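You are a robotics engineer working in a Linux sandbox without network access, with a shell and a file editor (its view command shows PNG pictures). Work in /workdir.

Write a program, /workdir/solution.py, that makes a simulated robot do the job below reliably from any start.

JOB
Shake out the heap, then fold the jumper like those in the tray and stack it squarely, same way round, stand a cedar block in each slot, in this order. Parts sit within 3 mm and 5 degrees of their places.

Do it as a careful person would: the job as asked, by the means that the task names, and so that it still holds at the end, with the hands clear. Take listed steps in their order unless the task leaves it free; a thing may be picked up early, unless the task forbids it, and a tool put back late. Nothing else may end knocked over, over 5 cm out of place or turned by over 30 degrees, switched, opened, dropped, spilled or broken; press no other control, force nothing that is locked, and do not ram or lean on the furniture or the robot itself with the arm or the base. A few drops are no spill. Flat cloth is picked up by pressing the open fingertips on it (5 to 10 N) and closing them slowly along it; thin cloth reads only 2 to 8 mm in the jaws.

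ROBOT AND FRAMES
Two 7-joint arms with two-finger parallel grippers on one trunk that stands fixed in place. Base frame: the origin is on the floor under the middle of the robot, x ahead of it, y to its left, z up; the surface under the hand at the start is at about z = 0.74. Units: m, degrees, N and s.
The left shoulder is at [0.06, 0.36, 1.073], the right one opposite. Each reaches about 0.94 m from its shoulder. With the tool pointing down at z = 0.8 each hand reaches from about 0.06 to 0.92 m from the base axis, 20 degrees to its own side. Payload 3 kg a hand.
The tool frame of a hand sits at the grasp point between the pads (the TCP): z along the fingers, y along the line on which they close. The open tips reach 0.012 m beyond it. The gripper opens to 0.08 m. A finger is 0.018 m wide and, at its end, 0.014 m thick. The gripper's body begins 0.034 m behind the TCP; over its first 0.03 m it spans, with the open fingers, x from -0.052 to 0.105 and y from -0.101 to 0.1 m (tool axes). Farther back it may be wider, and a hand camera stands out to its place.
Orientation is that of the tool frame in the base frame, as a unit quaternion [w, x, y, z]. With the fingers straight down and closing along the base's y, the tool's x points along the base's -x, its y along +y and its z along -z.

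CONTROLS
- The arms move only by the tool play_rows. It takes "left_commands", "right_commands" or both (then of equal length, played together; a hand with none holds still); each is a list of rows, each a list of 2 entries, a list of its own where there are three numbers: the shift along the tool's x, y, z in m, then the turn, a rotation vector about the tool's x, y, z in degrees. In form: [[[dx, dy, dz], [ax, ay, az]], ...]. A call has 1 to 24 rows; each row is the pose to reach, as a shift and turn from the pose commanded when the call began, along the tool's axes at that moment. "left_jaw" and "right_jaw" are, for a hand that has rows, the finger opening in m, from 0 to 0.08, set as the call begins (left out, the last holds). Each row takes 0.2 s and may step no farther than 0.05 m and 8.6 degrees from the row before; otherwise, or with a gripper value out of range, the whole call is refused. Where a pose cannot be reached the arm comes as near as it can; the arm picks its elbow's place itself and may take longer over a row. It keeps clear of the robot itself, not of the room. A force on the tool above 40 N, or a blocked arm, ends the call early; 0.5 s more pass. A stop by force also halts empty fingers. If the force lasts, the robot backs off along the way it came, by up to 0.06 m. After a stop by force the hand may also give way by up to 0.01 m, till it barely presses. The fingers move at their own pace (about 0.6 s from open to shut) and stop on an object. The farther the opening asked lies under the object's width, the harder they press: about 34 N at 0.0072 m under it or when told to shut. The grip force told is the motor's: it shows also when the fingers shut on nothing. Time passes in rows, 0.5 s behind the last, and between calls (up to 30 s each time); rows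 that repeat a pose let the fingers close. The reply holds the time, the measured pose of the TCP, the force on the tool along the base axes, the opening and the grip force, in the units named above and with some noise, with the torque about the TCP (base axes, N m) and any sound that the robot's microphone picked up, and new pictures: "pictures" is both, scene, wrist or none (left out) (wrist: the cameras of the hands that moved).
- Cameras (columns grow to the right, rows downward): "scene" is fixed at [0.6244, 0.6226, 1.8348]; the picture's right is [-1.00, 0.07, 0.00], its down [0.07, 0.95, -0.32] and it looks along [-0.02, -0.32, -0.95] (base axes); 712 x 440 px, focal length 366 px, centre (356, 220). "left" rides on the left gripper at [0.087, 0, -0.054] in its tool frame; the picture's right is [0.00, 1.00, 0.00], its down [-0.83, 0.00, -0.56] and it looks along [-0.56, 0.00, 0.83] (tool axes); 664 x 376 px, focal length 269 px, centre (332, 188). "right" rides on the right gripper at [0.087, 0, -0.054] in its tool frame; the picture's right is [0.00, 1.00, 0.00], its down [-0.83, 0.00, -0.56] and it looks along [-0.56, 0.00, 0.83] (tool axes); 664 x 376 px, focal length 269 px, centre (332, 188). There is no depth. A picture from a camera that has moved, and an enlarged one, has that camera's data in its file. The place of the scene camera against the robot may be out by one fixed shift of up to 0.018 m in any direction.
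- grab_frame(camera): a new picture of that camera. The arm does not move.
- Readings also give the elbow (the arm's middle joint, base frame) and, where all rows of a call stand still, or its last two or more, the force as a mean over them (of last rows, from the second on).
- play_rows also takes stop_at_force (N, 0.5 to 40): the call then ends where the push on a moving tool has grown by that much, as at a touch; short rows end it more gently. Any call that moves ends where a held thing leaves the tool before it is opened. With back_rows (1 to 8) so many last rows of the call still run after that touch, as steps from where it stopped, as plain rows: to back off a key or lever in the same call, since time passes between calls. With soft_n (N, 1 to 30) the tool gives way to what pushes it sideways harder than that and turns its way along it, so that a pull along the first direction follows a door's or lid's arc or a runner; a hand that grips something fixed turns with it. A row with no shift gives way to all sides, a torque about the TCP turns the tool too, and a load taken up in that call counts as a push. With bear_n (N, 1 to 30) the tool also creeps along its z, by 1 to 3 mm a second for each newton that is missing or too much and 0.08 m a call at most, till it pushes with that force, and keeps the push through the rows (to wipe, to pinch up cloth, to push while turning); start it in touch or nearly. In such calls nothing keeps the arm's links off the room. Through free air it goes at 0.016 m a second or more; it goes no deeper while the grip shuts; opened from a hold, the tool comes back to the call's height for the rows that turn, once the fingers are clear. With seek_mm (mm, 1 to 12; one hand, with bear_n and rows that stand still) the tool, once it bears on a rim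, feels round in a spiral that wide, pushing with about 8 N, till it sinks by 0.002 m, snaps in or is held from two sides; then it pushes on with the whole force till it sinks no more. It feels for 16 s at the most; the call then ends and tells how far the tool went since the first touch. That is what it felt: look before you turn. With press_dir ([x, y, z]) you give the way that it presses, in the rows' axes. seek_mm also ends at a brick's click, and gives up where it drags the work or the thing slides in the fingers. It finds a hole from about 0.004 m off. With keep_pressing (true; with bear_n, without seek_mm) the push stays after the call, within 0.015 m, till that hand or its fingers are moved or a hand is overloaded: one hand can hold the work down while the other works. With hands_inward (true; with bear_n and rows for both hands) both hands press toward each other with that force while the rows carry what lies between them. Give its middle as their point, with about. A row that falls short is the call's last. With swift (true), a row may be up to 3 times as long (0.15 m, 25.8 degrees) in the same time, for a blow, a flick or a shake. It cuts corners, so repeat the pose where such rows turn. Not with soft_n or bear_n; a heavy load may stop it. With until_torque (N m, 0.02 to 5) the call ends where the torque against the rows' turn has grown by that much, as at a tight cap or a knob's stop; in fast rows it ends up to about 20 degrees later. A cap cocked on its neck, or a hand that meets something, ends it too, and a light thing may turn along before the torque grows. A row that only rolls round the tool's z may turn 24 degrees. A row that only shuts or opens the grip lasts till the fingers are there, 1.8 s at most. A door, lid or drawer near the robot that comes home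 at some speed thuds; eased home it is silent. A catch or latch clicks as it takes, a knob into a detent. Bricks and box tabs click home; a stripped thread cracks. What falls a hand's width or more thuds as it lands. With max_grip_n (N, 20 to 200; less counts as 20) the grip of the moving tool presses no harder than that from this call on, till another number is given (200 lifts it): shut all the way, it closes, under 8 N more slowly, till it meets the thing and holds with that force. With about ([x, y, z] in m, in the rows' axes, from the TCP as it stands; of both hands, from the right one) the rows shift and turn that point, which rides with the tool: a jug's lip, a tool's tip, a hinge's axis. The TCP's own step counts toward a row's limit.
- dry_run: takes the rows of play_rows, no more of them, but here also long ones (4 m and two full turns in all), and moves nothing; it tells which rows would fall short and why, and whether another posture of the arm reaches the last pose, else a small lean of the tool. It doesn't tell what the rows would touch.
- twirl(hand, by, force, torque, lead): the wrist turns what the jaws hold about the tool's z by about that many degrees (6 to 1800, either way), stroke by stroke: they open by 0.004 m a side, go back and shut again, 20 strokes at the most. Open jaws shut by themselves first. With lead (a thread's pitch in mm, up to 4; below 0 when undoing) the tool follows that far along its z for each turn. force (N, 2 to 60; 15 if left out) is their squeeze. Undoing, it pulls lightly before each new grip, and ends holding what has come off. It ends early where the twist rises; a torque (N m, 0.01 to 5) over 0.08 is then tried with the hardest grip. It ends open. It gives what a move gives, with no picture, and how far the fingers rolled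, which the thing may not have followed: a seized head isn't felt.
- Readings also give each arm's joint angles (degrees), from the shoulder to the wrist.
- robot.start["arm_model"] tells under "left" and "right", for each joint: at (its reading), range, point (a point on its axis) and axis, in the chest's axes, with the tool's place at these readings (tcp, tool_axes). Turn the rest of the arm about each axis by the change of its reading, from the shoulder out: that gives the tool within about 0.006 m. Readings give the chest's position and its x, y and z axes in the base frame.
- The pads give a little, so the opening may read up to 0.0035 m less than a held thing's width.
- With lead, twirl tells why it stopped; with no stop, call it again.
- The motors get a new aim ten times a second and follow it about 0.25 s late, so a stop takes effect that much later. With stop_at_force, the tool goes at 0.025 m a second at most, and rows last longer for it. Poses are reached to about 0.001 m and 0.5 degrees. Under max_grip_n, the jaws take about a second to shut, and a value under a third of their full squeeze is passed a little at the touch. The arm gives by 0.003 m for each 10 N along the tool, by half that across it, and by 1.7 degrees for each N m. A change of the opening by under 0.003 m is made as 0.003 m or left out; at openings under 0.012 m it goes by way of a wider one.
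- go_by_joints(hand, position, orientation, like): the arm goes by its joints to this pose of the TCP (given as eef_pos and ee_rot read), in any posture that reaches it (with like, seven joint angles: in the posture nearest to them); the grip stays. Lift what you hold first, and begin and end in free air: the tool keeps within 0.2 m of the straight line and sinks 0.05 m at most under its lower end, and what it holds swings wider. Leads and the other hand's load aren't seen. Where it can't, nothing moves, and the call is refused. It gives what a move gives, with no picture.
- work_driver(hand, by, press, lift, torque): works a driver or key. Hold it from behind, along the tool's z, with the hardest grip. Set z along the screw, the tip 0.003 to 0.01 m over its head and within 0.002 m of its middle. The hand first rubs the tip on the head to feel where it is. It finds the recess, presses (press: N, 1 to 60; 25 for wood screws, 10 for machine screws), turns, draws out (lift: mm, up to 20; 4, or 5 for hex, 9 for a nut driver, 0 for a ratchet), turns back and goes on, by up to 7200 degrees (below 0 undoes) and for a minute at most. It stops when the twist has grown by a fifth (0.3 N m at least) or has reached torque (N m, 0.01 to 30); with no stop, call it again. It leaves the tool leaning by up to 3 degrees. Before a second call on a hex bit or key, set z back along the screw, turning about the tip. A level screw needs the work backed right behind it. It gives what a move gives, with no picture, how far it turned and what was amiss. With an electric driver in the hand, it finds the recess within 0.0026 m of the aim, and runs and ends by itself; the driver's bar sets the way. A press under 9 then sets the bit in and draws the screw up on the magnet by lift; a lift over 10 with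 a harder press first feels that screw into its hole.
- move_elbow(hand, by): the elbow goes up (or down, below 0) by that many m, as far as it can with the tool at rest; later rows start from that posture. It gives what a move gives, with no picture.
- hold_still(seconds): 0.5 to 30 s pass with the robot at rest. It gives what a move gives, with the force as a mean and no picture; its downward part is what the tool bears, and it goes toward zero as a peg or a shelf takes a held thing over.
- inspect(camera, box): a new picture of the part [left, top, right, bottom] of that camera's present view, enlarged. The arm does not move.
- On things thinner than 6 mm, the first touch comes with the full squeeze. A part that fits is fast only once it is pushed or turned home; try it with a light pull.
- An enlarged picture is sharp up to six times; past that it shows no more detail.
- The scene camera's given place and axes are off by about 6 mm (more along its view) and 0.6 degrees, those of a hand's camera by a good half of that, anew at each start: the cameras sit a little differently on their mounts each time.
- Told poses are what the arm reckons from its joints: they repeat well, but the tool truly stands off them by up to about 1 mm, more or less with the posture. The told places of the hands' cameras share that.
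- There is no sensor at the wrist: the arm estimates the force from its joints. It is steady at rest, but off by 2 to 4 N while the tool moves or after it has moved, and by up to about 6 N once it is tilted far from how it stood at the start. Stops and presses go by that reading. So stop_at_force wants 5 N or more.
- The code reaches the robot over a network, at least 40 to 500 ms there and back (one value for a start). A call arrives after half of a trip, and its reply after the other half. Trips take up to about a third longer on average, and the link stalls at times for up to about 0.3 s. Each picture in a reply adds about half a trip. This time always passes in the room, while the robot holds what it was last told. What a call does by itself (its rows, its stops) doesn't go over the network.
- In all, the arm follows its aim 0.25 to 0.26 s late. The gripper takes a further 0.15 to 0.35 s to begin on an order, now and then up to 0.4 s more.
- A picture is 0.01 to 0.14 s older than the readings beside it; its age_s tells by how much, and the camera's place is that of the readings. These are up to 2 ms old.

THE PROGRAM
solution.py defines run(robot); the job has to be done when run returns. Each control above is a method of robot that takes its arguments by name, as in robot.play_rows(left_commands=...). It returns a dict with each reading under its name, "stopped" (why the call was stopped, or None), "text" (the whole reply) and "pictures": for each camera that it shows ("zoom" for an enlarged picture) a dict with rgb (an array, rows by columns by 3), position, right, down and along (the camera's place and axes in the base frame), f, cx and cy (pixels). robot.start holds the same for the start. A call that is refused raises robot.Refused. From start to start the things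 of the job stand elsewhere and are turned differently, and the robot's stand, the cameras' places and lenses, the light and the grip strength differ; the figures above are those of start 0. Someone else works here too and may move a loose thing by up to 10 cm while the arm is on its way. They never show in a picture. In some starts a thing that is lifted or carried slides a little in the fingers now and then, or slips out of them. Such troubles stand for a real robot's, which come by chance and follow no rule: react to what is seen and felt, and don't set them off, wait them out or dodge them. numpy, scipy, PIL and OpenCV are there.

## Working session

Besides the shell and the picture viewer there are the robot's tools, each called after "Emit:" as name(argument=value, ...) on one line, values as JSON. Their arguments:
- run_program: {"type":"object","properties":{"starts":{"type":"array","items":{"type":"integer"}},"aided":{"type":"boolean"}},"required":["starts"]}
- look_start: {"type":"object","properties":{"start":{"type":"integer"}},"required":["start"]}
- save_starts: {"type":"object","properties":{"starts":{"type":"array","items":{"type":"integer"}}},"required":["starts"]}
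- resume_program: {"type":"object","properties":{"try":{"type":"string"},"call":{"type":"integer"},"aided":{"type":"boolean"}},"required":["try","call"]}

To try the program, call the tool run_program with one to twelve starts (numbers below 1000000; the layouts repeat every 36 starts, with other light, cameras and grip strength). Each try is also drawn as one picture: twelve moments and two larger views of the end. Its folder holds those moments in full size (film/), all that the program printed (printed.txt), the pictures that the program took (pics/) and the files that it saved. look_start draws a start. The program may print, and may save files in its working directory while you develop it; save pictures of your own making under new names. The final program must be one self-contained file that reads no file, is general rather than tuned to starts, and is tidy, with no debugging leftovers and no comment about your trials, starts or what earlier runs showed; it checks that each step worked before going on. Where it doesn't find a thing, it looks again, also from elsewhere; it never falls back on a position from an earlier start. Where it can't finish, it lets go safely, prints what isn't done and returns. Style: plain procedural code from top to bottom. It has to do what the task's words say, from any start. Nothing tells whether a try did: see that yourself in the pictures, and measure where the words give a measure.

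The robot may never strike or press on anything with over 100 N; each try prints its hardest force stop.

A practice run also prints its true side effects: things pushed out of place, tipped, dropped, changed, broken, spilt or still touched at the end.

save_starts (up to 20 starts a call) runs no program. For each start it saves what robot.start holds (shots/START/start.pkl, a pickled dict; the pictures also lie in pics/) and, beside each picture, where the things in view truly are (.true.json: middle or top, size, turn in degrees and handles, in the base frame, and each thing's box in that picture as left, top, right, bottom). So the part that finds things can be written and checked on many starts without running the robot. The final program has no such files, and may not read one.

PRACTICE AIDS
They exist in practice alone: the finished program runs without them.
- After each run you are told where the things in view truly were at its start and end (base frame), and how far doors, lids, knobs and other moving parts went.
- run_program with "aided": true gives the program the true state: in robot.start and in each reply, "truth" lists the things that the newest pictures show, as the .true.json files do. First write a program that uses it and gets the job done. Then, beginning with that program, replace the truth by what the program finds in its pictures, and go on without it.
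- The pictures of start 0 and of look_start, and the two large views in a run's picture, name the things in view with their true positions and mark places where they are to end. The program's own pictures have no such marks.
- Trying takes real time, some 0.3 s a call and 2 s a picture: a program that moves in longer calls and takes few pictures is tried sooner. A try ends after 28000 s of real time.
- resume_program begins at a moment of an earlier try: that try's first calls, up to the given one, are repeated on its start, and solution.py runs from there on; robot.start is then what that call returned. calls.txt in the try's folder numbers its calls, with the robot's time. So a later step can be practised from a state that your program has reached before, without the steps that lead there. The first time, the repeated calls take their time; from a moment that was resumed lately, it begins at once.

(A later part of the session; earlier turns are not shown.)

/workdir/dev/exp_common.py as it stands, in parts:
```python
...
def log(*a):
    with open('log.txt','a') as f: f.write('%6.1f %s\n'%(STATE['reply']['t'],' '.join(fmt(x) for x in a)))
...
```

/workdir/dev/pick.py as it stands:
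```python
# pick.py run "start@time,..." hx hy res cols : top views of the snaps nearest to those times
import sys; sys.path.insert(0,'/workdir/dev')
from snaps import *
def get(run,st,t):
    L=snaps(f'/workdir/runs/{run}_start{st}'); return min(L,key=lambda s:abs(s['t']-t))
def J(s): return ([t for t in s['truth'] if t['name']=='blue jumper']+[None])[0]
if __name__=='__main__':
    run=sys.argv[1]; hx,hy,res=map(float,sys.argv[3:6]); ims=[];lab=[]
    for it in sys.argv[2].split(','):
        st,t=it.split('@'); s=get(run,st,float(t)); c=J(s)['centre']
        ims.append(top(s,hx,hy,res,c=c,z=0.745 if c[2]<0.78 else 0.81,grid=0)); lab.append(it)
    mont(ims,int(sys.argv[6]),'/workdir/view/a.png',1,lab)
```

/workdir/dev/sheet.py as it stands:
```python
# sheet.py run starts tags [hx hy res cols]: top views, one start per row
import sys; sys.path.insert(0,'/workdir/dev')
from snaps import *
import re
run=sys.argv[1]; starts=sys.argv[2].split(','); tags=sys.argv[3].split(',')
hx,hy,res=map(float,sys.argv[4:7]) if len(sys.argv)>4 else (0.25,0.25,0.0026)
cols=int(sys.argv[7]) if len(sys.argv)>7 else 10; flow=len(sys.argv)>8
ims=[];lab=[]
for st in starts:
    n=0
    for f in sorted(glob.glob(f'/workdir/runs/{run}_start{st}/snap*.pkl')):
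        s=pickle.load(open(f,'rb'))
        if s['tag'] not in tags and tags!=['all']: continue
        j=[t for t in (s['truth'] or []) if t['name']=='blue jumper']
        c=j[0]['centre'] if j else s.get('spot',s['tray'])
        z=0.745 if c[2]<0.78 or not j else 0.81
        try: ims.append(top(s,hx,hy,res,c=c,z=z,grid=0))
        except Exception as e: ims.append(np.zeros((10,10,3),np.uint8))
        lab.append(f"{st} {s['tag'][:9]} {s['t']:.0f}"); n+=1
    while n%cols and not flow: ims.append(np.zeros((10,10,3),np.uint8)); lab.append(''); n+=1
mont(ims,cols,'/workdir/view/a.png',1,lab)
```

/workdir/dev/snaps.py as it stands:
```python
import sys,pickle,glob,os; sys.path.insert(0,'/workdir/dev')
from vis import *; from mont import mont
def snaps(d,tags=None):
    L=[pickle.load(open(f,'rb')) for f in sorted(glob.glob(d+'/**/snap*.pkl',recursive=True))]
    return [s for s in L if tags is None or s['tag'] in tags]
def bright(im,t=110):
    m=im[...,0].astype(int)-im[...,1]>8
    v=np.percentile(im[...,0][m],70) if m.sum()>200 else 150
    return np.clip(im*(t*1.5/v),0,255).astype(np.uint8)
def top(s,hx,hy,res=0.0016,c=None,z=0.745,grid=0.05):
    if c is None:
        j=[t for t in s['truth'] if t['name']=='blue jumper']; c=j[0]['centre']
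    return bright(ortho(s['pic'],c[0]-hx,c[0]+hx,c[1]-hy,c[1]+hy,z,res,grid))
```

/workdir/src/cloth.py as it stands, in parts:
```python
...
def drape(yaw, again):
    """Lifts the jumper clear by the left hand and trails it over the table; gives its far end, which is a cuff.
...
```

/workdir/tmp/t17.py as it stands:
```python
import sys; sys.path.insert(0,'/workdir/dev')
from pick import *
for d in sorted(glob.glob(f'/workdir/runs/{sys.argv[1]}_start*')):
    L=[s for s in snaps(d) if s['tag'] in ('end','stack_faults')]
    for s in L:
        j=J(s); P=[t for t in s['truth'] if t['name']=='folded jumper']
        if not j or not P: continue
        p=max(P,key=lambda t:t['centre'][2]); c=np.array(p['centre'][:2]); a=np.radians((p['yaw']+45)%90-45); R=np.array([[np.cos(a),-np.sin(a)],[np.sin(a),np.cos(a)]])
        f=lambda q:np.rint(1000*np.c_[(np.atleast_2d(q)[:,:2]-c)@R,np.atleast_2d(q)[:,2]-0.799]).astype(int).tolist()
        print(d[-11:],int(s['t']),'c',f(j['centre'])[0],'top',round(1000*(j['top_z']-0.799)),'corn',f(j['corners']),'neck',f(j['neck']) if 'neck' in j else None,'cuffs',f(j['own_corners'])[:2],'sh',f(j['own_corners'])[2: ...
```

Emit:
run_program(starts=[0,34,21,28,13,2,17,1,15,22,9,30], aided=true)

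```text
start 0: the program ran to its end; ended at 422 s after 177 calls; force stops 0; side effects: none; picture: runs/015_start0/film.png
truly, at the start (base frame, m): blue jumper middle [0.727, 0.697, 0.767], its own corners (two of the hem, then the upper outer ends) [[0.707, 0.607, 0.742], [0.67, 0.812, 0.744], [0.732, 0.75, 0.744], [0.781, 0.69, 0.741]], the middle of its top edge [0.665, 0.693, 0.742], 19% lying open; cedar block middle [0.681, -0.026, 0.773], turned -12.0 degrees; cedar block middle [0.724, -0.016, 0.773], turned -90.0 degrees; cedar block middle [0.66, -0.084, 0.773], turned -90.0 degrees; cedar block middle [0.73, -0.072, 0.773], turned -151.0 degrees; folded jumper middle [0.406, -0.058, 0.786], turned -89.0 degrees; woollens tray middle [0.432, -0.06, 0.755], turned -90.0 degrees; folded jumper middle [0.403, -0.059, 0.761], turned -91.0 degrees; cedar block board middle [0.692, -0.05, 0.746], turned -90.0 degrees
truly, at the end (base frame, m): blue jumper middle [0.577, 0.362, 0.751], its own corners (two of the hem, then the upper outer ends) [[0.674, 0.325, 0.746], [0.66, 0.378, 0.76], [0.534, 0.35, 0.774], [0.469, 0.434, 0.766]], the middle of its top edge [0.435, 0.391, 0.751], 36% lying open; cedar block middle [0.681, -0.026, 0.773], turned -12.0 degrees; cedar block middle [0.724, -0.016, 0.773], turned -90.0 degrees; cedar block middle [0.66, -0.084, 0.773], turned -90.0 degrees; cedar block middle [0.73, -0.072, 0.773], turned -151.0 degrees; folded jumper middle [0.406, -0.058, 0.786], turned -89.0 degrees; folded jumper middle [0.403, -0.059, 0.761], turned -91.0 degrees; woollens tray middle [0.432, -0.06, 0.755], turned -90.0 degrees
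Not done: folding and stacking the jumper, standing the blocks; no cloth is between the pads.

start 34: the program ran to its end; ended at 579 s after 227 calls; force stops 0; side effects: none; picture: runs/015_start34/film.png
truly, at the start (base frame, m): blue jumper middle [0.794, 0.602, 0.766], its own corners (two of the hem, then the upper outer ends) [[0.795, 0.509, 0.742], [0.713, 0.701, 0.744], [0.787, 0.655, 0.744], [0.848, 0.607, 0.741]], the middle of its top edge [0.735, 0.583, 0.742], 19% lying open; cedar block middle [0.66, -0.116, 0.773], turned -90.0 degrees; cedar block middle [0.724, -0.116, 0.773], turned -90.0 degrees; cedar block middle [0.682, -0.18, 0.773], turned -116.0 degrees; cedar block middle [0.724, -0.184, 0.773], turned -90.0 degrees; cedar block board middle [0.692, -0.15, 0.746], turned -90.0 degrees; woollens tray middle [0.432, -0.16, 0.755], turned -90.0 degrees; folded jumper middle [0.406, -0.158, 0.786], turned -89.0 degrees; folded jumper middle [0.403, -0.159, 0.761], turned -91.0 degrees; towel middle [0.761, -0.512, 0.76], its own corners [[0.815, -0.598, 0.741], [0.81, -0.5, 0.741], [0.722, -0.445, 0.741], [0.694, -0.516, 0.741]], 17% lying open
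truly, at the end (base frame, m): blue jumper middle [0.496, 0.479, 0.761], its own corners (two of the hem, then the upper outer ends) [[0.475, 0.523, 0.759], [0.507, 0.366, 0.744], [0.442, 0.52, 0.756], [0.477, 0.526, 0.778]], the middle of its top edge [0.488, 0.48, 0.759], 20% lying open; cedar block middle [0.66, -0.116, 0.773], turned -90.0 degrees; cedar block middle [0.724, -0.116, 0.773], turned -90.0 degrees; cedar block middle [0.682, -0.18, 0.773], turned -116.0 degrees; cedar block middle [0.724, -0.184, 0.773], turned -90.0 degrees; folded jumper middle [0.406, -0.158, 0.786], turned -89.0 degrees; folded jumper middle [0.403, -0.159, 0.761], turned -91.0 degrees; woollens tray middle [0.432, -0.16, 0.755], turned -90.0 degrees
Not done: standing the blocks; the jumper does not come to lie flat.

start 21: the program ran to its end; ended at 170 s after 64 calls; force stops 1, the hardest at 40 N; side effects: none; picture: runs/015_start21/film.png
truly, at the start (base frame, m): blue jumper middle [0.683, 0.062, 0.766], its own corners (two of the hem, then the upper outer ends) [[0.712, -0.027, 0.742], [0.575, 0.131, 0.744], [0.659, 0.11, 0.744], [0.733, 0.083, 0.741]], the middle of its top edge [0.632, 0.025, 0.742], 19% lying open; cedar block middle [0.61, -0.666, 0.773], turned -90.0 degrees; cedar block middle [0.674, -0.666, 0.773], turned -90.0 degrees; cedar block middle [0.61, -0.734, 0.773], turned -90.0 degrees; cedar block middle [0.674, -0.734, 0.773], turned -90.0 degrees; folded jumper middle [0.356, -0.708, 0.786], turned -89.0 degrees; folded jumper middle [0.353, -0.709, 0.761], turned -91.0 degrees; woollens tray middle [0.382, -0.71, 0.755], turned -90.0 degrees
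truly, at the end (base frame, m): blue jumper middle [0.523, 0.035, 0.759], its own corners (two of the hem, then the upper outer ends) [[0.525, 0.096, 0.806], [0.497, -0.131, 0.746], [0.443, -0.067, 0.742], [0.51, 0.115, 0.762]], the middle of its top edge [0.503, 0.029, 0.769], 25% lying open; cedar block middle [0.61, -0.666, 0.773], turned -90.0 degrees; cedar block middle [0.674, -0.666, 0.773], turned -90.0 degrees; cedar block middle [0.61, -0.734, 0.773], turned -90.0 degrees; cedar block middle [0.674, -0.734, 0.773], turned -90.0 degrees; folded jumper middle [0.356, -0.708, 0.786], turned -89.0 degrees; folded jumper middle [0.353, -0.709, 0.761], turned -91.0 degrees; woollens tray middle [0.382, -0.71, 0.755], turned -90.0 degrees; cedar block board middle [0.642, -0.7, 0.746], turned -90.0 degrees
Not done: folding and stacking the jumper, standing the blocks; the jumper does not come to lie flat.

start 28: the program ran to its end; ended at 522 s after 228 calls; force stops 0; side effects: none; picture: runs/015_start28/film.png
truly, at the start (base frame, m): blue jumper middle [0.689, 0.27, 0.766], its own corners (two of the hem, then the upper outer ends) [[0.701, 0.178, 0.742], [0.597, 0.359, 0.744], [0.676, 0.321, 0.744], [0.742, 0.281, 0.741]], the middle of its top edge [0.632, 0.244, 0.742], 19% lying open; cedar block middle [0.608, -0.481, 0.773], turned -97.0 degrees; cedar block middle [0.675, -0.464, 0.773], turned -93.0 degrees; cedar block middle [0.608, -0.529, 0.773], turned -93.0 degrees; cedar block middle [0.672, -0.532, 0.773], turned -93.0 degrees; folded jumper middle [0.356, -0.508, 0.786], turned -89.0 degrees; folded jumper middle [0.353, -0.509, 0.761], turned -91.0 degrees; woollens tray middle [0.382, -0.51, 0.755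], turned -90.0 degrees
truly, at the end (base frame, m): blue jumper middle [0.524, 0.207, 0.769], its own corners (two of the hem, then the upper outer ends) [[0.513, 0.284, 0.745], [0.493, 0.205, 0.744], [0.549, 0.189, 0.741], [0.599, 0.195, 0.764]], the middle of its top edge [0.521, 0.178, 0.777], 15% lying open; cedar block middle [0.608, -0.481, 0.773], turned -97.0 degrees; cedar block middle [0.675, -0.464, 0.773], turned -93.0 degrees; cedar block middle [0.608, -0.529, 0.773], turned -93.0 degrees; cedar block middle [0.672, -0.532, 0.773], turned -93.0 degrees; folded jumper middle [0.357, -0.509, 0.786], turned -89.0 degrees; folded jumper middle [0.354, -0.511, 0.761], turned -90.0 degrees; woollens tray middle [0.383, -0.511, 0.755], turned -90.0 degrees; cedar block board middle [0.642, -0.497, 0.746], turned -93.0 degrees
Not done: standing the blocks; the jumper does not come to lie flat.

start 13: the program ran to its end; ended at 426 s after 179 calls; force stops 0; side effects: none; picture: runs/015_start13/film.png
truly, at the start (base frame, m): blue jumper middle [0.782, 0.411, 0.766], its own corners (two of the hem, then the upper outer ends) [[0.764, 0.32, 0.742], [0.723, 0.525, 0.744], [0.786, 0.464, 0.744], [0.837, 0.405, 0.741]], the middle of its top edge [0.72, 0.405, 0.742], 19% lying open; cedar block middle [0.76, -0.316, 0.773], turned -90.0 degrees; cedar block middle [0.824, -0.316, 0.773], turned -90.0 degrees; cedar block middle [0.76, -0.384, 0.773], turned -90.0 degrees; cedar block middle [0.824, -0.384, 0.773], turned -90.0 degrees; folded jumper middle [0.506, -0.358, 0.786], turned -89.0 degrees; folded jumper middle [0.503, -0.359, 0.761], turned -91.0 degrees; woollens tray middle [0.532, -0.36, 0.755], turned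 -90.0 degrees; cedar block board middle [0.792, -0.35, 0.746], turned -90.0 degrees
truly, at the end (base frame, m): blue jumper middle [0.482, -0.356, 0.814], its own corners (two of the hem, then the upper outer ends) [[0.562, -0.33, 0.804], [0.511, -0.346, 0.816], [0.524, -0.433, 0.808], [0.524, -0.303, 0.817]], the middle of its top edge [0.588, -0.362, 0.802], 23% lying open; cedar block middle [0.667, -0.442, 0.773], turned -90.0 degrees; cedar block middle [0.667, -0.386, 0.773], turned -90.0 degrees; cedar block middle [0.667, -0.28, 0.773], turned -90.0 degrees; cedar block middle [0.667, -0.334, 0.773], turned -90.0 degrees; folded jumper middle [0.505, -0.358, 0.786], turned -89.0 degrees; folded jumper middle [0.502, -0.36, 0.761], turned -91.0 degrees; woollens tray middle [0.531, -0.36, 0.755], turned -90.0 degrees
Not done neatly: the jumper is stacked, but its collar does not show in the middle.

start 2: the program ran to its end; ended at 521 s after 229 calls; force stops 1, the hardest at 40 N; side effects: none; picture: runs/015_start2/film.png
truly, at the start (base frame, m): blue jumper middle [0.747, 0.297, 0.766], its own corners (two of the hem, then the upper outer ends) [[0.776, 0.209, 0.742], [0.639, 0.366, 0.744], [0.723, 0.345, 0.744], [0.797, 0.319, 0.741]], the middle of its top edge [0.696, 0.261, 0.742], 19% lying open; cedar block middle [0.677, -0.438, 0.773], turned 142.0 degrees; cedar block middle [0.723, -0.419, 0.773], turned -92.0 degrees; cedar block middle [0.657, -0.485, 0.773], turned -92.0 degrees; cedar block middle [0.721, -0.487, 0.773], turned -92.0 degrees; folded jumper middle [0.406, -0.458, 0.786], turned -89.0 degrees; woollens tray middle [0.432, -0.46, 0.755], turned -90.0 degrees; folded jumper middle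 [0.403, -0.459, 0.761], turned -91.0 degrees; cedar block board middle [0.69, -0.452, 0.746], turned -92.0 degrees
truly, at the end (base frame, m): blue jumper middle [0.649, 0.118, 0.748], its own corners (two of the hem, then the upper outer ends) [[0.532, 0.352, 0.745], [0.547, -0.109, 0.745], [0.576, -0.026, 0.754], [0.584, 0.274, 0.741]], the middle of its top edge [0.521, 0.125, 0.745], 77% lying open; cedar block middle [0.677, -0.438, 0.773], turned 142.0 degrees; cedar block middle [0.723, -0.419, 0.773], turned -92.0 degrees; cedar block middle [0.657, -0.485, 0.773], turned -92.0 degrees; cedar block middle [0.721, -0.487, 0.773], turned -92.0 degrees; folded jumper middle [0.406, -0.458, 0.786], turned -89.0 degrees; folded jumper middle [0.403, -0.459, 0.761], turned -91.0 degrees; woollens tray middle [0.432, -0.46, 0.755], turned -90.0 degrees
Not done neatly: the jumper is stacked, but its collar does not show in the middle.

start 17: the program ran to its end; ended at 327 s after 131 calls; force stops 1, the hardest at 40 N; side effects: none; picture: runs/015_start17/film.png
truly, at the start (base frame, m): blue jumper middle [0.83, 0.41, 0.766], its own corners (two of the hem, then the upper outer ends) [[0.86, 0.322, 0.742], [0.721, 0.478, 0.744], [0.806, 0.457, 0.744], [0.879, 0.432, 0.741]], the middle of its top edge [0.779, 0.373, 0.742], 19% lying open; cedar block middle [0.729, -0.289, 0.773], turned 88.0 degrees; cedar block middle [0.774, -0.266, 0.773], turned -90.0 degrees; cedar block middle [0.819, -0.219, 0.765], turned 143.0 degrees; cedar block middle [0.75, -0.343, 0.773], turned -46.0 degrees; folded jumper middle [0.456, -0.308, 0.786], turned -89.0 degrees; woollens tray middle [0.482, -0.31, 0.755], turned -90.0 degrees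; folded jumper middle [0.453, -0.309, 0.761], turned -91.0 degrees; cedar block board middle [0.742, -0.3, 0.746], turned -90.0 degrees
truly, at the end (base frame, m): blue jumper middle [0.64, 0.165, 0.752], its own corners (two of the hem, then the upper outer ends) [[0.703, 0.139, 0.75], [0.679, 0.183, 0.764], [0.618, 0.211, 0.761], [0.559, 0.229, 0.758]], the middle of its top edge [0.457, 0.192, 0.756], 35% lying open; cedar block middle [0.729, -0.289, 0.773], turned 88.0 degrees; cedar block middle [0.774, -0.266, 0.773], turned -90.0 degrees; cedar block middle [0.819, -0.219, 0.765], turned 143.0 degrees; cedar block middle [0.75, -0.343, 0.773], turned -46.0 degrees; folded jumper middle [0.456, -0.308, 0.786], turned -89.0 degrees; folded jumper middle [0.453, -0.309, 0.761], turned -91.0 degrees; woollens tray middle [0.482, -0.31, 0.755], turned -90.0 degrees
Not done: folding and stacking the jumper, standing the blocks; no cloth is between the pads.

start 1: the program ran to its end; ended at 423 s after 206 calls; force stops 0; side effects: none; picture: runs/015_start1/film.png
truly, at the start (base frame, m): blue jumper middle [0.815, 0.338, 0.766], its own corners (two of the hem, then the upper outer ends) [[0.815, 0.245, 0.742], [0.734, 0.438, 0.744], [0.808, 0.391, 0.744], [0.869, 0.343, 0.741]], the middle of its top edge [0.755, 0.32, 0.742], 19% lying open; cedar block middle [0.71, -0.366, 0.773], turned -90.0 degrees; cedar block middle [0.727, -0.422, 0.773], turned 46.0 degrees; cedar block middle [0.682, -0.293, 0.751], turned 179.0 degrees; cedar block middle [0.774, -0.434, 0.773], turned -90.0 degrees; folded jumper middle [0.456, -0.408, 0.786], turned -89.0 degrees; folded jumper middle [0.453, -0.409, 0.761], turned -91.0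 degrees; woollens tray middle [0.482, -0.41, 0.755], turned -90.0 degrees; cedar block board middle [0.742, -0.4, 0.746], turned -90.0 degrees
truly, at the end (base frame, m): blue jumper middle [0.44, -0.403, 0.813], its own corners (two of the hem, then the upper outer ends) [[0.525, -0.401, 0.805], [0.516, -0.355, 0.809], [0.503, -0.492, 0.811], [0.451, -0.355, 0.819]], the middle of its top edge [0.533, -0.388, 0.815], 23% lying open; cedar block middle [0.618, -0.436, 0.773], turned -90.0 degrees; cedar block middle [0.618, -0.49, 0.773], turned 90.0 degrees; cedar block middle [0.618, -0.329, 0.773], turned 90.0 degrees; cedar block middle [0.618, -0.382, 0.773], turned -89.0 degrees; folded jumper middle [0.456, -0.408, 0.786], turned -89.0 degrees; folded jumper middle [0.453, -0.409, 0.761], turned -91.0 degrees; woollens tray middle [0.482, -0.41, 0.755], turned -90.0 degrees

start 15: the program ran to its end; ended at 505 s after 214 calls; force stops 0; side effects: none; picture: runs/015_start15/film.png
truly, at the start (base frame, m): blue jumper middle [0.781, 0.499, 0.766], its own corners (two of the hem, then the upper outer ends) [[0.804, 0.409, 0.742], [0.678, 0.576, 0.744], [0.761, 0.549, 0.744], [0.832, 0.517, 0.741]], the middle of its top edge [0.728, 0.467, 0.742], 18% lying open; cedar block middle [0.66, -0.216, 0.773], turned -90.0 degrees; cedar block middle [0.724, -0.216, 0.773], turned -90.0 degrees; cedar block middle [0.663, -0.275, 0.773], turned -117.0 degrees; cedar block middle [0.725, -0.268, 0.773], turned 22.0 degrees; cedar block board middle [0.692, -0.25, 0.746], turned -90.0 degrees; folded jumper middle [0.406, -0.258, 0.786], turned -89.0 degrees; woollens tray middle [0.432, -0.26, 0.755], turned -90.0 degrees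; folded jumper middle [0.403, -0.259, 0.761], turned -91.0 degrees; towel middle [0.761, -0.612, 0.76], its own corners [[0.815, -0.698, 0.741], [0.81, -0.6, 0.741], [0.722, -0.545, 0.741], [0.694, -0.616, 0.741]], 17% lying open
truly, at the end (base frame, m): blue jumper middle [0.601, 0.154, 0.747], its own corners (two of the hem, then the upper outer ends) [[0.595, 0.327, 0.744], [0.54, -0.076, 0.746], [0.529, -0.002, 0.741], [0.504, 0.298, 0.759]], the middle of its top edge [0.463, 0.136, 0.745], 76% lying open; cedar block middle [0.66, -0.216, 0.773], turned -90.0 degrees; cedar block middle [0.724, -0.216, 0.773], turned -90.0 degrees; cedar block middle [0.663, -0.275, 0.773], turned -117.0 degrees; cedar block middle [0.725, -0.268, 0.773], turned 22.0 degrees; folded jumper middle [0.406, -0.258, 0.786], turned -89.0 degrees; folded jumper middle [0.403, -0.259, 0.761], turned -91.0 degrees; woollens tray middle [0.432, -0.26, 0.755], turned -90.0 degrees

start 22: the program ran to its end; ended at 447 s after 188 calls; force stops 0; side effects: none; picture: runs/015_start22/film.png
truly, at the start (base frame, m): blue jumper middle [0.829, 0.337, 0.767], its own corners (two of the hem, then the upper outer ends) [[0.818, 0.245, 0.742], [0.761, 0.446, 0.744], [0.828, 0.391, 0.744], [0.883, 0.335, 0.741]], the middle of its top edge [0.767, 0.327, 0.742], 19% lying open; cedar block middle [0.71, -0.316, 0.773], turned -90.0 degrees; cedar block middle [0.774, -0.316, 0.773], turned -90.0 degrees; cedar block middle [0.73, -0.38, 0.773], turned -96.0 degrees; cedar block middle [0.785, -0.388, 0.773], turned 147.0 degrees; folded jumper middle [0.456, -0.358, 0.786], turned -89.0 degrees; folded jumper middle [0.453, -0.359, 0.761], turned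 -91.0 degrees
truly, at the end (base frame, m): blue jumper middle [0.451, -0.356, 0.814], its own corners (two of the hem, then the upper outer ends) [[0.552, -0.323, 0.809], [0.435, -0.407, 0.821], [0.494, -0.366, 0.808], [0.446, -0.275, 0.81]], the middle of its top edge [0.526, -0.324, 0.819], 24% lying open; cedar block middle [0.618, -0.386, 0.773], turned -90.0 degrees; cedar block middle [0.618, -0.333, 0.773], turned -89.0 degrees; cedar block middle [0.619, -0.44, 0.773], turned -90.0 degrees; cedar block middle [0.618, -0.279, 0.773], turned -89.0 degrees; folded jumper middle [0.456, -0.358, 0.786], turned -89.0 degrees; folded jumper middle [0.453, -0.359, 0.761], turned -91.0 degrees; woollens tray middle [0.482, -0.36, 0.755], turned -90.0 degrees
Not done neatly: the jumper is stacked, but its collar does not show in the middle.
Not done neatly: the jumper is stacked, but it is not smooth.
Not done neatly: the jumper is stacked, but it reaches over the pile's edge.

start 9: the program ran to its end; ended at 451 s after 205 calls; force stops 1, the hardest at 40 N; side effects: none; picture: runs/015_start9/film.png
truly, at the start (base frame, m): blue jumper middle [0.706, 0.379, 0.766], its own corners (two of the hem, then the upper outer ends) [[0.716, 0.287, 0.742], [0.615, 0.47, 0.744], [0.693, 0.431, 0.744], [0.759, 0.39, 0.741]], the middle of its top edge [0.648, 0.355, 0.742], 19% lying open; cedar block middle [0.724, -0.399, 0.773], turned -170.0 degrees; cedar block middle [0.679, -0.327, 0.773], turned 159.0 degrees; cedar block middle [0.66, -0.384, 0.773], turned -90.0 degrees; cedar block middle [0.811, -0.406, 0.751], turned -91.0 degrees; folded jumper middle [0.406, -0.358, 0.786], turned -89.0 degrees; woollens tray middle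 [0.432, -0.36, 0.755], turned -90.0 degrees; cedar block board middle [0.692, -0.35, 0.746], turned -90.0 degrees; folded jumper middle [0.403, -0.359, 0.761], turned -91.0 degrees
truly, at the end (base frame, m): blue jumper middle [0.388, -0.361, 0.813], its own corners (two of the hem, then the upper outer ends) [[0.448, -0.398, 0.807], [0.478, -0.361, 0.808], [0.434, -0.412, 0.809], [0.424, -0.315, 0.804]], the middle of its top edge [0.473, -0.361, 0.816], 24% lying open; cedar block middle [0.569, -0.387, 0.773], turned -89.0 degrees; cedar block middle [0.568, -0.332, 0.773], turned -90.0 degrees; cedar block middle [0.569, -0.44, 0.773], turned -90.0 degrees; cedar block middle [0.569, -0.279, 0.773], turned -90.0 degrees; folded jumper middle [0.406, -0.358, 0.786], turned -89.0 degrees; folded jumper middle [0.403, -0.359, 0.761], turned -91.0 degrees; woollens tray middle [0.432, -0.36, 0.755], turned -90.0 degrees

start 30: the program ran to its end; ended at 540 s after 248 calls; force stops 0; side effects: none; picture: runs/015_start30/film.png
truly, at the start (base frame, m): blue jumper middle [0.781, 0.185, 0.766], its own corners (two of the hem, then the upper outer ends) [[0.769, 0.093, 0.742], [0.715, 0.295, 0.744], [0.781, 0.239, 0.744], [0.835, 0.183, 0.741]], the middle of its top edge [0.719, 0.175, 0.742], 19% lying open; cedar block middle [0.66, -0.516, 0.773], turned -90.0 degrees; cedar block middle [0.724, -0.516, 0.773], turned -90.0 degrees; cedar block middle [0.646, -0.566, 0.773], turned 64.0 degrees; cedar block middle [0.724, -0.584, 0.773], turned -90.0 degrees; folded jumper middle [0.406, -0.558, 0.786], turned -89.0 degrees; folded jumper middle [0.403, -0.559, 0.761], turned -91.0 degrees; woollens tray middle [0.432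, -0.56, 0.755], turned -90.0 degrees; cedar block board middle [0.692, -0.55, 0.746], turned -90.0 degrees
truly, at the end (base frame, m): blue jumper middle [0.379, -0.563, 0.815], its own corners (two of the hem, then the upper outer ends) [[0.45, -0.548, 0.804], [0.438, -0.551, 0.815], [0.38, -0.575, 0.808], [0.444, -0.512, 0.815]], the middle of its top edge [0.476, -0.581, 0.806], 21% lying open; cedar block middle [0.573, -0.535, 0.773], turned -89.0 degrees; cedar block middle [0.574, -0.588, 0.773], turned 92.0 degrees; cedar block middle [0.572, -0.481, 0.773], turned 92.0 degrees; cedar block middle [0.575, -0.642, 0.773], turned 91.0 degrees; folded jumper middle [0.411, -0.562, 0.786], turned -88.0 degrees; folded jumper middle [0.407, -0.564, 0.761], turned -90.0 degrees; woollens tray middle [0.437, -0.564, 0.755], turned -89.0 degrees
```

```bash
cd /workdir; cat > dev/logs.sh <<'E'
#!/bin/bash
# logs.sh run starts...
r=$1; shift
for s in "$@"; do echo "== $s $(grep -m1 -o '{drape.*\|{.*}' /workdir/runs/${r}_start$s/log.txt | head -1 | cut -c1-110)"; grep -E "missed|trouble|attempt|twisted| flat | stack |round|over$| pack |done" /workdir/runs/${r}_start$s/log.txt | sed 's/\[{name.*//' | cut -c1-150; done
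E
chmod +x dev/logs.sh; dev/logs.sh 015 0 34 21 28 13 2 17 1 15 22 9 30; python3 tmp/t17.py 015; python3 dev/sheet.py 015 34,28,13,2,1,15,22,9,30 stack_faults 0.14 0.14 0.0007 5 flow
```

```text
== 0 {drape: -40, cuff: [0.2900, 0.0450], pinch: [0.0120, 0.0450], sweep: 0.1800, rounds: 1, time: 360, redo: 0, tr
  12.9 bench [0.4624, 0.3395] {drape: -40, cuff: [0.2900, 0.0450], pinch: [0.0120, 0.0450], sweep: 0.1800, rounds: 1, time: 360, redo: 0, tries: 3}
  83.7 twisted False
 106.4 trouble an arm cannot follow its way
 177.2 twisted True
 207.9 flat [0.3952, 0.3592, 1.1021] [0.02, -0.005] 0.7690 [0.0066, 0.0055] [0.0082, 0.009] 
 321.1 missed take_shoulders
 346.9 missed take_shoulders
 377.6 missed take_shoulders
 411.4 round trouble no cloth is between the pads
 411.4 round 0 no cloth is between the pads
 421.8 done
== 34 {drape: -30, cuff: [0.3000, 0.0200], pinch: [0.0180, 0.0560], sweep: 0.1720, rounds: 1, time: 360, redo: 1, tr
  13.5 bench [0.4805, 0.2787] {drape: -30, cuff: [0.3000, 0.0200], pinch: [0.0180, 0.0560], sweep: 0.1720, rounds: 1, time: 360, redo: 1, tries: 3}
  83.9 twisted False
 113.2 flat [0.4308, 0.2813, 0.5357] [0.022, -0.027] 6.5440 [0.0026, 0.0029] [0.0032, 0.0031] 
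 254.7 pack [0.7087, 0.2835, 3.0128] [0.177, 0.1757] 0.9127 
 309.8 stack 0.0549 0.0070 0.0010 0.0096 [-0.0020, -0.0048, 0.0020, 0.0160] 
 309.8 round 0 []
 332.3 attempt find_jumper the jumper is not to be seen
 375.4 over
 406.2 trouble the jumper is not to be seen
 493.0 twisted True
 526.3 flat [0.3955, 0.2909, -2.5712] [0.019, -0.007] 3.4946 [0.0046, 0.0023] [0.0028, 0.0021] 
 555.5 trouble the left hand holds no cuff
 578.7 done
== 21 {drape: -40, cuff: [0.3050, -0.0050], pinch: [0.0120, 0.0450], sweep: 0.1800, rounds: 1, time: 360, redo: 0, t
  15.7 bench [0.52, -0.11] {drape: -40, cuff: [0.3050, -0.0050], pinch: [0.0120, 0.0450], sweep: 0.1800, rounds: 1, time: 360, redo: 0, tries: 3}
  50.5 trouble the left hand holds no cuff
 101.0 trouble the left hand holds no cuff
 145.9 trouble the left hand holds no cuff
 159.7 round trouble the jumper does not come to lie flat
 159.7 round 0 the jumper does not come to lie flat
 169.6 done
== 28 {drape: -45, cuff: [0.3000, 0.0200], pinch: [0.0120, 0.0450], sweep: 0.1800, rounds: 1, time: 360, redo: 1, tr
  13.6 bench [0.52, 0.0296] {drape: -45, cuff: [0.3000, 0.0200], pinch: [0.0120, 0.0450], sweep: 0.1800, rounds: 1, time: 360, redo: 1, tries: 3}
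  77.5 twisted False
 104.9 flat [0.4459, 0.0042, 4.1343] [0.02, -0.019] 4.1999 [0.0015, 0.001] [0.0046, 0.0037] 
 249.5 pack [0.7201, 0.0187, 1.7899] [0.1809, 0.1956] 0.9252 
 299.6 stack 0.0670 0.0190 -0.0060 0.0118 [-0.0020, -0.0060, 0.0120, 0.0020] 
 299.6 round 0 []
 318.8 attempt find_jumper the jumper is not to be seen
 378.9 over
 411.8 trouble the jumper is not to be seen
 454.7 trouble the jumper is not to be seen
 503.4 trouble the jumper is not to be seen
 521.6 done
== 13 {drape: -30, cuff: [0.3050, -0.0050], pinch: [0.0180, 0.0560], sweep: 0.1720, rounds: 1, time: 360, redo: 0, t
  12.7 bench [0.5619, 0.16] {drape: -30, cuff: [0.3050, -0.0050], pinch: [0.0180, 0.0560], sweep: 0.1720, rounds: 1, time: 360, redo: 0, tries: 3}
  82.4 twisted False
 114.8 flat [0.4837, 0.1341, 6.3593] [0.02, -0.029] 6.1487 [0.0012, 0.0024] [0.0022, 0.0011] 
 247.4 pack [0.7627, 0.1574, 13.627] [0.1835, 0.2035] 0.8815 
 302.0 stack 0.0075 -0.0140 0.0020 0.0152 [-0.0040, 0.0082, 0.0040, -0.0000] 
 302.0 round 0 [its collar does not show in the middle]
 425.8 done
== 2 {drape: -40, cuff: [0.2900, 0.0450], pinch: [0.0180, 0.0560], sweep: 0.1800, rounds: 1, time: 360, redo: 1, tr
  11.3 bench [0.52, 0.0796] {drape: -40, cuff: [0.2900, 0.0450], pinch: [0.0180, 0.0560], sweep: 0.1800, rounds: 1, time: 360, redo: 1, tries: 3}
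  73.8 twisted True
 103.5 flat [0.421, 0.1107, -4.0545] [0.01, -0.007] -3.0056 [0.0024, 0.0022] [0.0026, 0.0024] 
 224.4 pack [0.6788, 0.091, -5.1944] [0.174, 0.1965] 0.9400 
 274.0 stack -0.0002 0.0150 -0.0010 0.0172 [-0.0020, 0.0000, -0.0040, 0.0060] 
 274.0 round 0 [its collar does not show in the middle]
 292.4 attempt find_jumper the jumper is not to be seen
 329.9 over
 360.5 trouble the jumper is not to be seen
 407.1 trouble the jumper is not to be seen
 480.5 twisted True
 510.0 flat [0.5234, 0.1271, -2.2211] [0.03, -0.006] 1.9605 [0.0032, 0.0038] [0.0017, 0.0012] 
 521.2 done
== 17 {drape: -30, cuff: [0.3000, 0.0200], pinch: [0.0120, 0.0450], sweep: 0.1720, rounds: 1, time: 360, redo: 0, tr
  11.9 bench [0.52, 0.16] {drape: -30, cuff: [0.3000, 0.0200], pinch: [0.0120, 0.0450], sweep: 0.1720, rounds: 1, time: 360, redo: 0, tries: 3}
  82.6 twisted True
 113.7 flat [0.44, 0.1479, 4.7248] [0.013, -0.017] 1.4285 [0.0024, 0.0015] [0.0016, 0.0028] 
 234.9 missed take_shoulders
 261.7 missed take_shoulders
 288.1 missed take_shoulders
 316.3 round trouble no cloth is between the pads
 316.3 round 0 no cloth is between the pads
 327.1 done
== 1 {drape: -30, cuff: [0.2900, 0.0450], pinch: [0.0120, 0.0450], sweep: 0.1720, rounds: 1, time: 360, redo: 0, tr
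  11.3 bench [0.52, 0.1303] {drape: -30, cuff: [0.2900, 0.0450], pinch: [0.0120, 0.0450], sweep: 0.1720, rounds: 1, time: 360, redo: 0, tries: 3}
  77.9 twisted False
 105.0 flat [0.4595, 0.0894, 6.0059] [0.019, -0.031] 5.8935 [0.0015, 0.0013] [0.0032, 0.0028] 
 224.2 pack [0.7307, 0.1188, 5.7106] [0.1811, 0.1928] 0.9299 
 271.1 stack 0.0605 0.0090 -0.0160 0.0123 [-0.0020, -0.0020, 0.0060, 0.0140] 
 271.1 round 0 []
 422.6 done
== 15 {drape: -40, cuff: [0.3050, -0.0050], pinch: [0.0120, 0.0450], sweep: 0.1800, rounds: 1, time: 360, redo: 1, t
  11.7 bench [0.52, 0.1792] {drape: -40, cuff: [0.3050, -0.0050], pinch: [0.0120, 0.0450], sweep: 0.1800, rounds: 1, time: 360, redo: 1, tries: 3}
  81.8 twisted False
 112.5 flat [0.4328, 0.1729, 1.155] [0.019, -0.019] 4.8808 [0.0014, 0.0018] [0.002, 0.001] 
 208.3 missed take_shoulders
 248.4 pack [0.6849, 0.1841, 6.3402] [0.1763, 0.1972] 0.9196 
 297.4 stack 0.0418 0.0190 0.0050 0.0142 [-0.0040, 0.0025, 0.0020, 0.0040] 
 297.4 round 0 []
 317.8 attempt find_jumper the jumper is not to be seen
 360.9 over
 387.9 trouble the left hand holds no cuff
 465.7 twisted True
 493.5 flat [0.4578, 0.1464, 3.3781] [0.014, -0.012] 1.4879 [0.0014, 0.0026] [0.0012, 0.0025] 
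 504.9 done
== 22 {drape: -30, cuff: [0.2900, 0.0450], pinch: [0.0180, 0.0560], sweep: 0.1720, rounds: 1, time: 360, redo: 0, tr
  13.4 bench [0.52, 0.16] {drape: -30, cuff: [0.2900, 0.0450], pinch: [0.0180, 0.0560], sweep: 0.1720, rounds: 1, time: 360, redo: 0, tries: 3}
  81.8 twisted True
 117.0 flat [0.4527, 0.1586, 1.195] [0.013, -0.02] 3.8056 [0.0014, 0.0009] [0.0021, 0.0009] 
 224.9 attempt carry no cloth is between the pads
 265.8 pack [0.718, 0.1485, 2.6026] [0.174, 0.2233] 0.8642 
 321.5 stack -0.0097 0.0210 0.0250 0.0221 [0.0040, 0.0140, -0.0000, 0.0200] 
 321.5 round 0 [its collar does not show in the middle, it is not smooth, it reaches over the pile's edge]
 446.8 done
== 9 {drape: -40, cuff: [0.3000, 0.0200], pinch: [0.0180, 0.0560], sweep: 0.1800, rounds: 1, time: 360, redo: 0, tr
  11.7 bench [0.52, 0.16] {drape: -40, cuff: [0.3000, 0.0200], pinch: [0.0180, 0.0560], sweep: 0.1800, rounds: 1, time: 360, redo: 0, tries: 3}
  83.6 twisted False
 111.4 flat [0.4151, 0.1817, -2.8571] [0.003, -0.01] 2.3915 [0.0019, 0.0013] [0.0015, 0.0021] 
 246.0 pack [0.6771, 0.1658, -6.2258] [0.1766, 0.1837] 0.9448 
 295.7 stack 0.0226 0.0150 0.0050 0.0125 [-0.0040, -0.0040, -0.0000, 0.0040] 
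 295.7 round 0 []
 451.0 done
== 30 {drape: -35, cuff: [0.3050, -0.0050], pinch: [0.0180, 0.0560], sweep: 0.1800, rounds: 1, time: 360, redo: 0, t
  12.2 bench [0.52, -0.0224] {drape: -35, cuff: [0.3050, -0.0050], pinch: [0.0180, 0.0560], sweep: 0.1800, rounds: 1, time: 360, redo: 0, tries: 3}
  80.0 trouble the hem does not lie straight
 148.2 twisted True
 177.0 flat [0.4338, -0.0404, -0.6779] [0.028, 0.001] -2.3060 [0.004, 0.0033] [0.0014, 0.0028] 
 331.5 pack [0.7032, -0.0525, -1.8476] [0.1735, 0.1833] 0.8674 
 376.8 stack 0.0485 0.0200 0.0180 0.0138 [-0.0023, -0.0030, 0.0074, -0.0000] 
 376.8 round 0 []
 540.1 done
/015_start1 264 c [-16, 5, 14] top 45 corn [[-94, -87, 15], [50, -108, 13], [74, 77, 10], [-89, 91, 17]] neck [[77, 19, 16]] cuffs [[69, 6, 6], [61, 52, 10]] sh [[46, -85, 12], [-4, 53, 20]]
015_start13 293 c [-22, 3, 15] top 43 corn [[-93, -76, 27], [60, -96, 6], [93, 85, 10], [-75, 98, 20]] neck [[84, -5, 3]] cuffs [[58, 27, 5], [7, 12, 17]] sh [[18, -75, 9], [21, 55, 18]]
015_start15 290 c [-14, -5, 15] top 44 corn [[-73, 96, 7], [-81, -91, 12], [86, -94, 10], [84, 81, 5]] neck [[78, -12, 7]] cuffs [[70, 4, 6], [69, -61, 12]] sh [[2, -70, 20], [22, 64, 20]]
/015_start2 267 c [-21, -8, 15] top 47 corn [[-80, 96, 19], [-86, -89, 17], [80, -92, 2], [84, 89, 3]] neck [[79, -10, 5]] cuffs [[42, -17, 9], [51, 8, 5]] sh [[-3, -57, 11], [16, 36, 5]]
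015_start22 313 c [-5, 2, 15] top 48 corn [[-88, 100, 22], [-66, -84, 8], [99, -66, 2], [86, 99, 4]] neck [[71, 33, 20]] cuffs [[97, 33, 10], [-22, -49, 22]] sh [[38, -9, 9], [-9, 83, 11]]
015_start28 292 c [-33, -1, 15] top 42 corn [[-105, 85, 28], [-101, -90, 21], [50, -94, 10], [62, 87, 10]] neck [[65, 7, 11]] cuffs [[32, -17, 9], [20, 27, 12]] sh [[14, -71, 18], [-1, 56, 5]]
015_start30 370 c [-32, 1, 16] top 44 corn [[-96, 81, 20], [-92, -92, 13], [72, -68, 6], [57, 85, 12]] neck [[66, -20, 7]] cuffs [[39, 14, 5], [27, 12, 16]] sh [[-31, -11, 9], [34, 49, 16]]
015_start34 302 c [-22, -3, 15] top 41 corn [[-98, -89, 11], [61, -87, 7], [73, 75, 9], [-84, 86, 12]] neck [[80, -7, 4]] cuffs [[55, -7, 19], [43, 15, 8]] sh [[40, -23, 10], [20, 33, 17]]
/015_start9 288 c [-18, -4, 14] top 37 corn [[-91, -85, 21], [76, -94, 12], [90, 85, 6], [-86, 86, 18]] neck [[67, -4, 17]] cuffs [[40, -41, 8], [72, -4, 9]] sh [[27, -54, 10], [19, 43, 5]]
```

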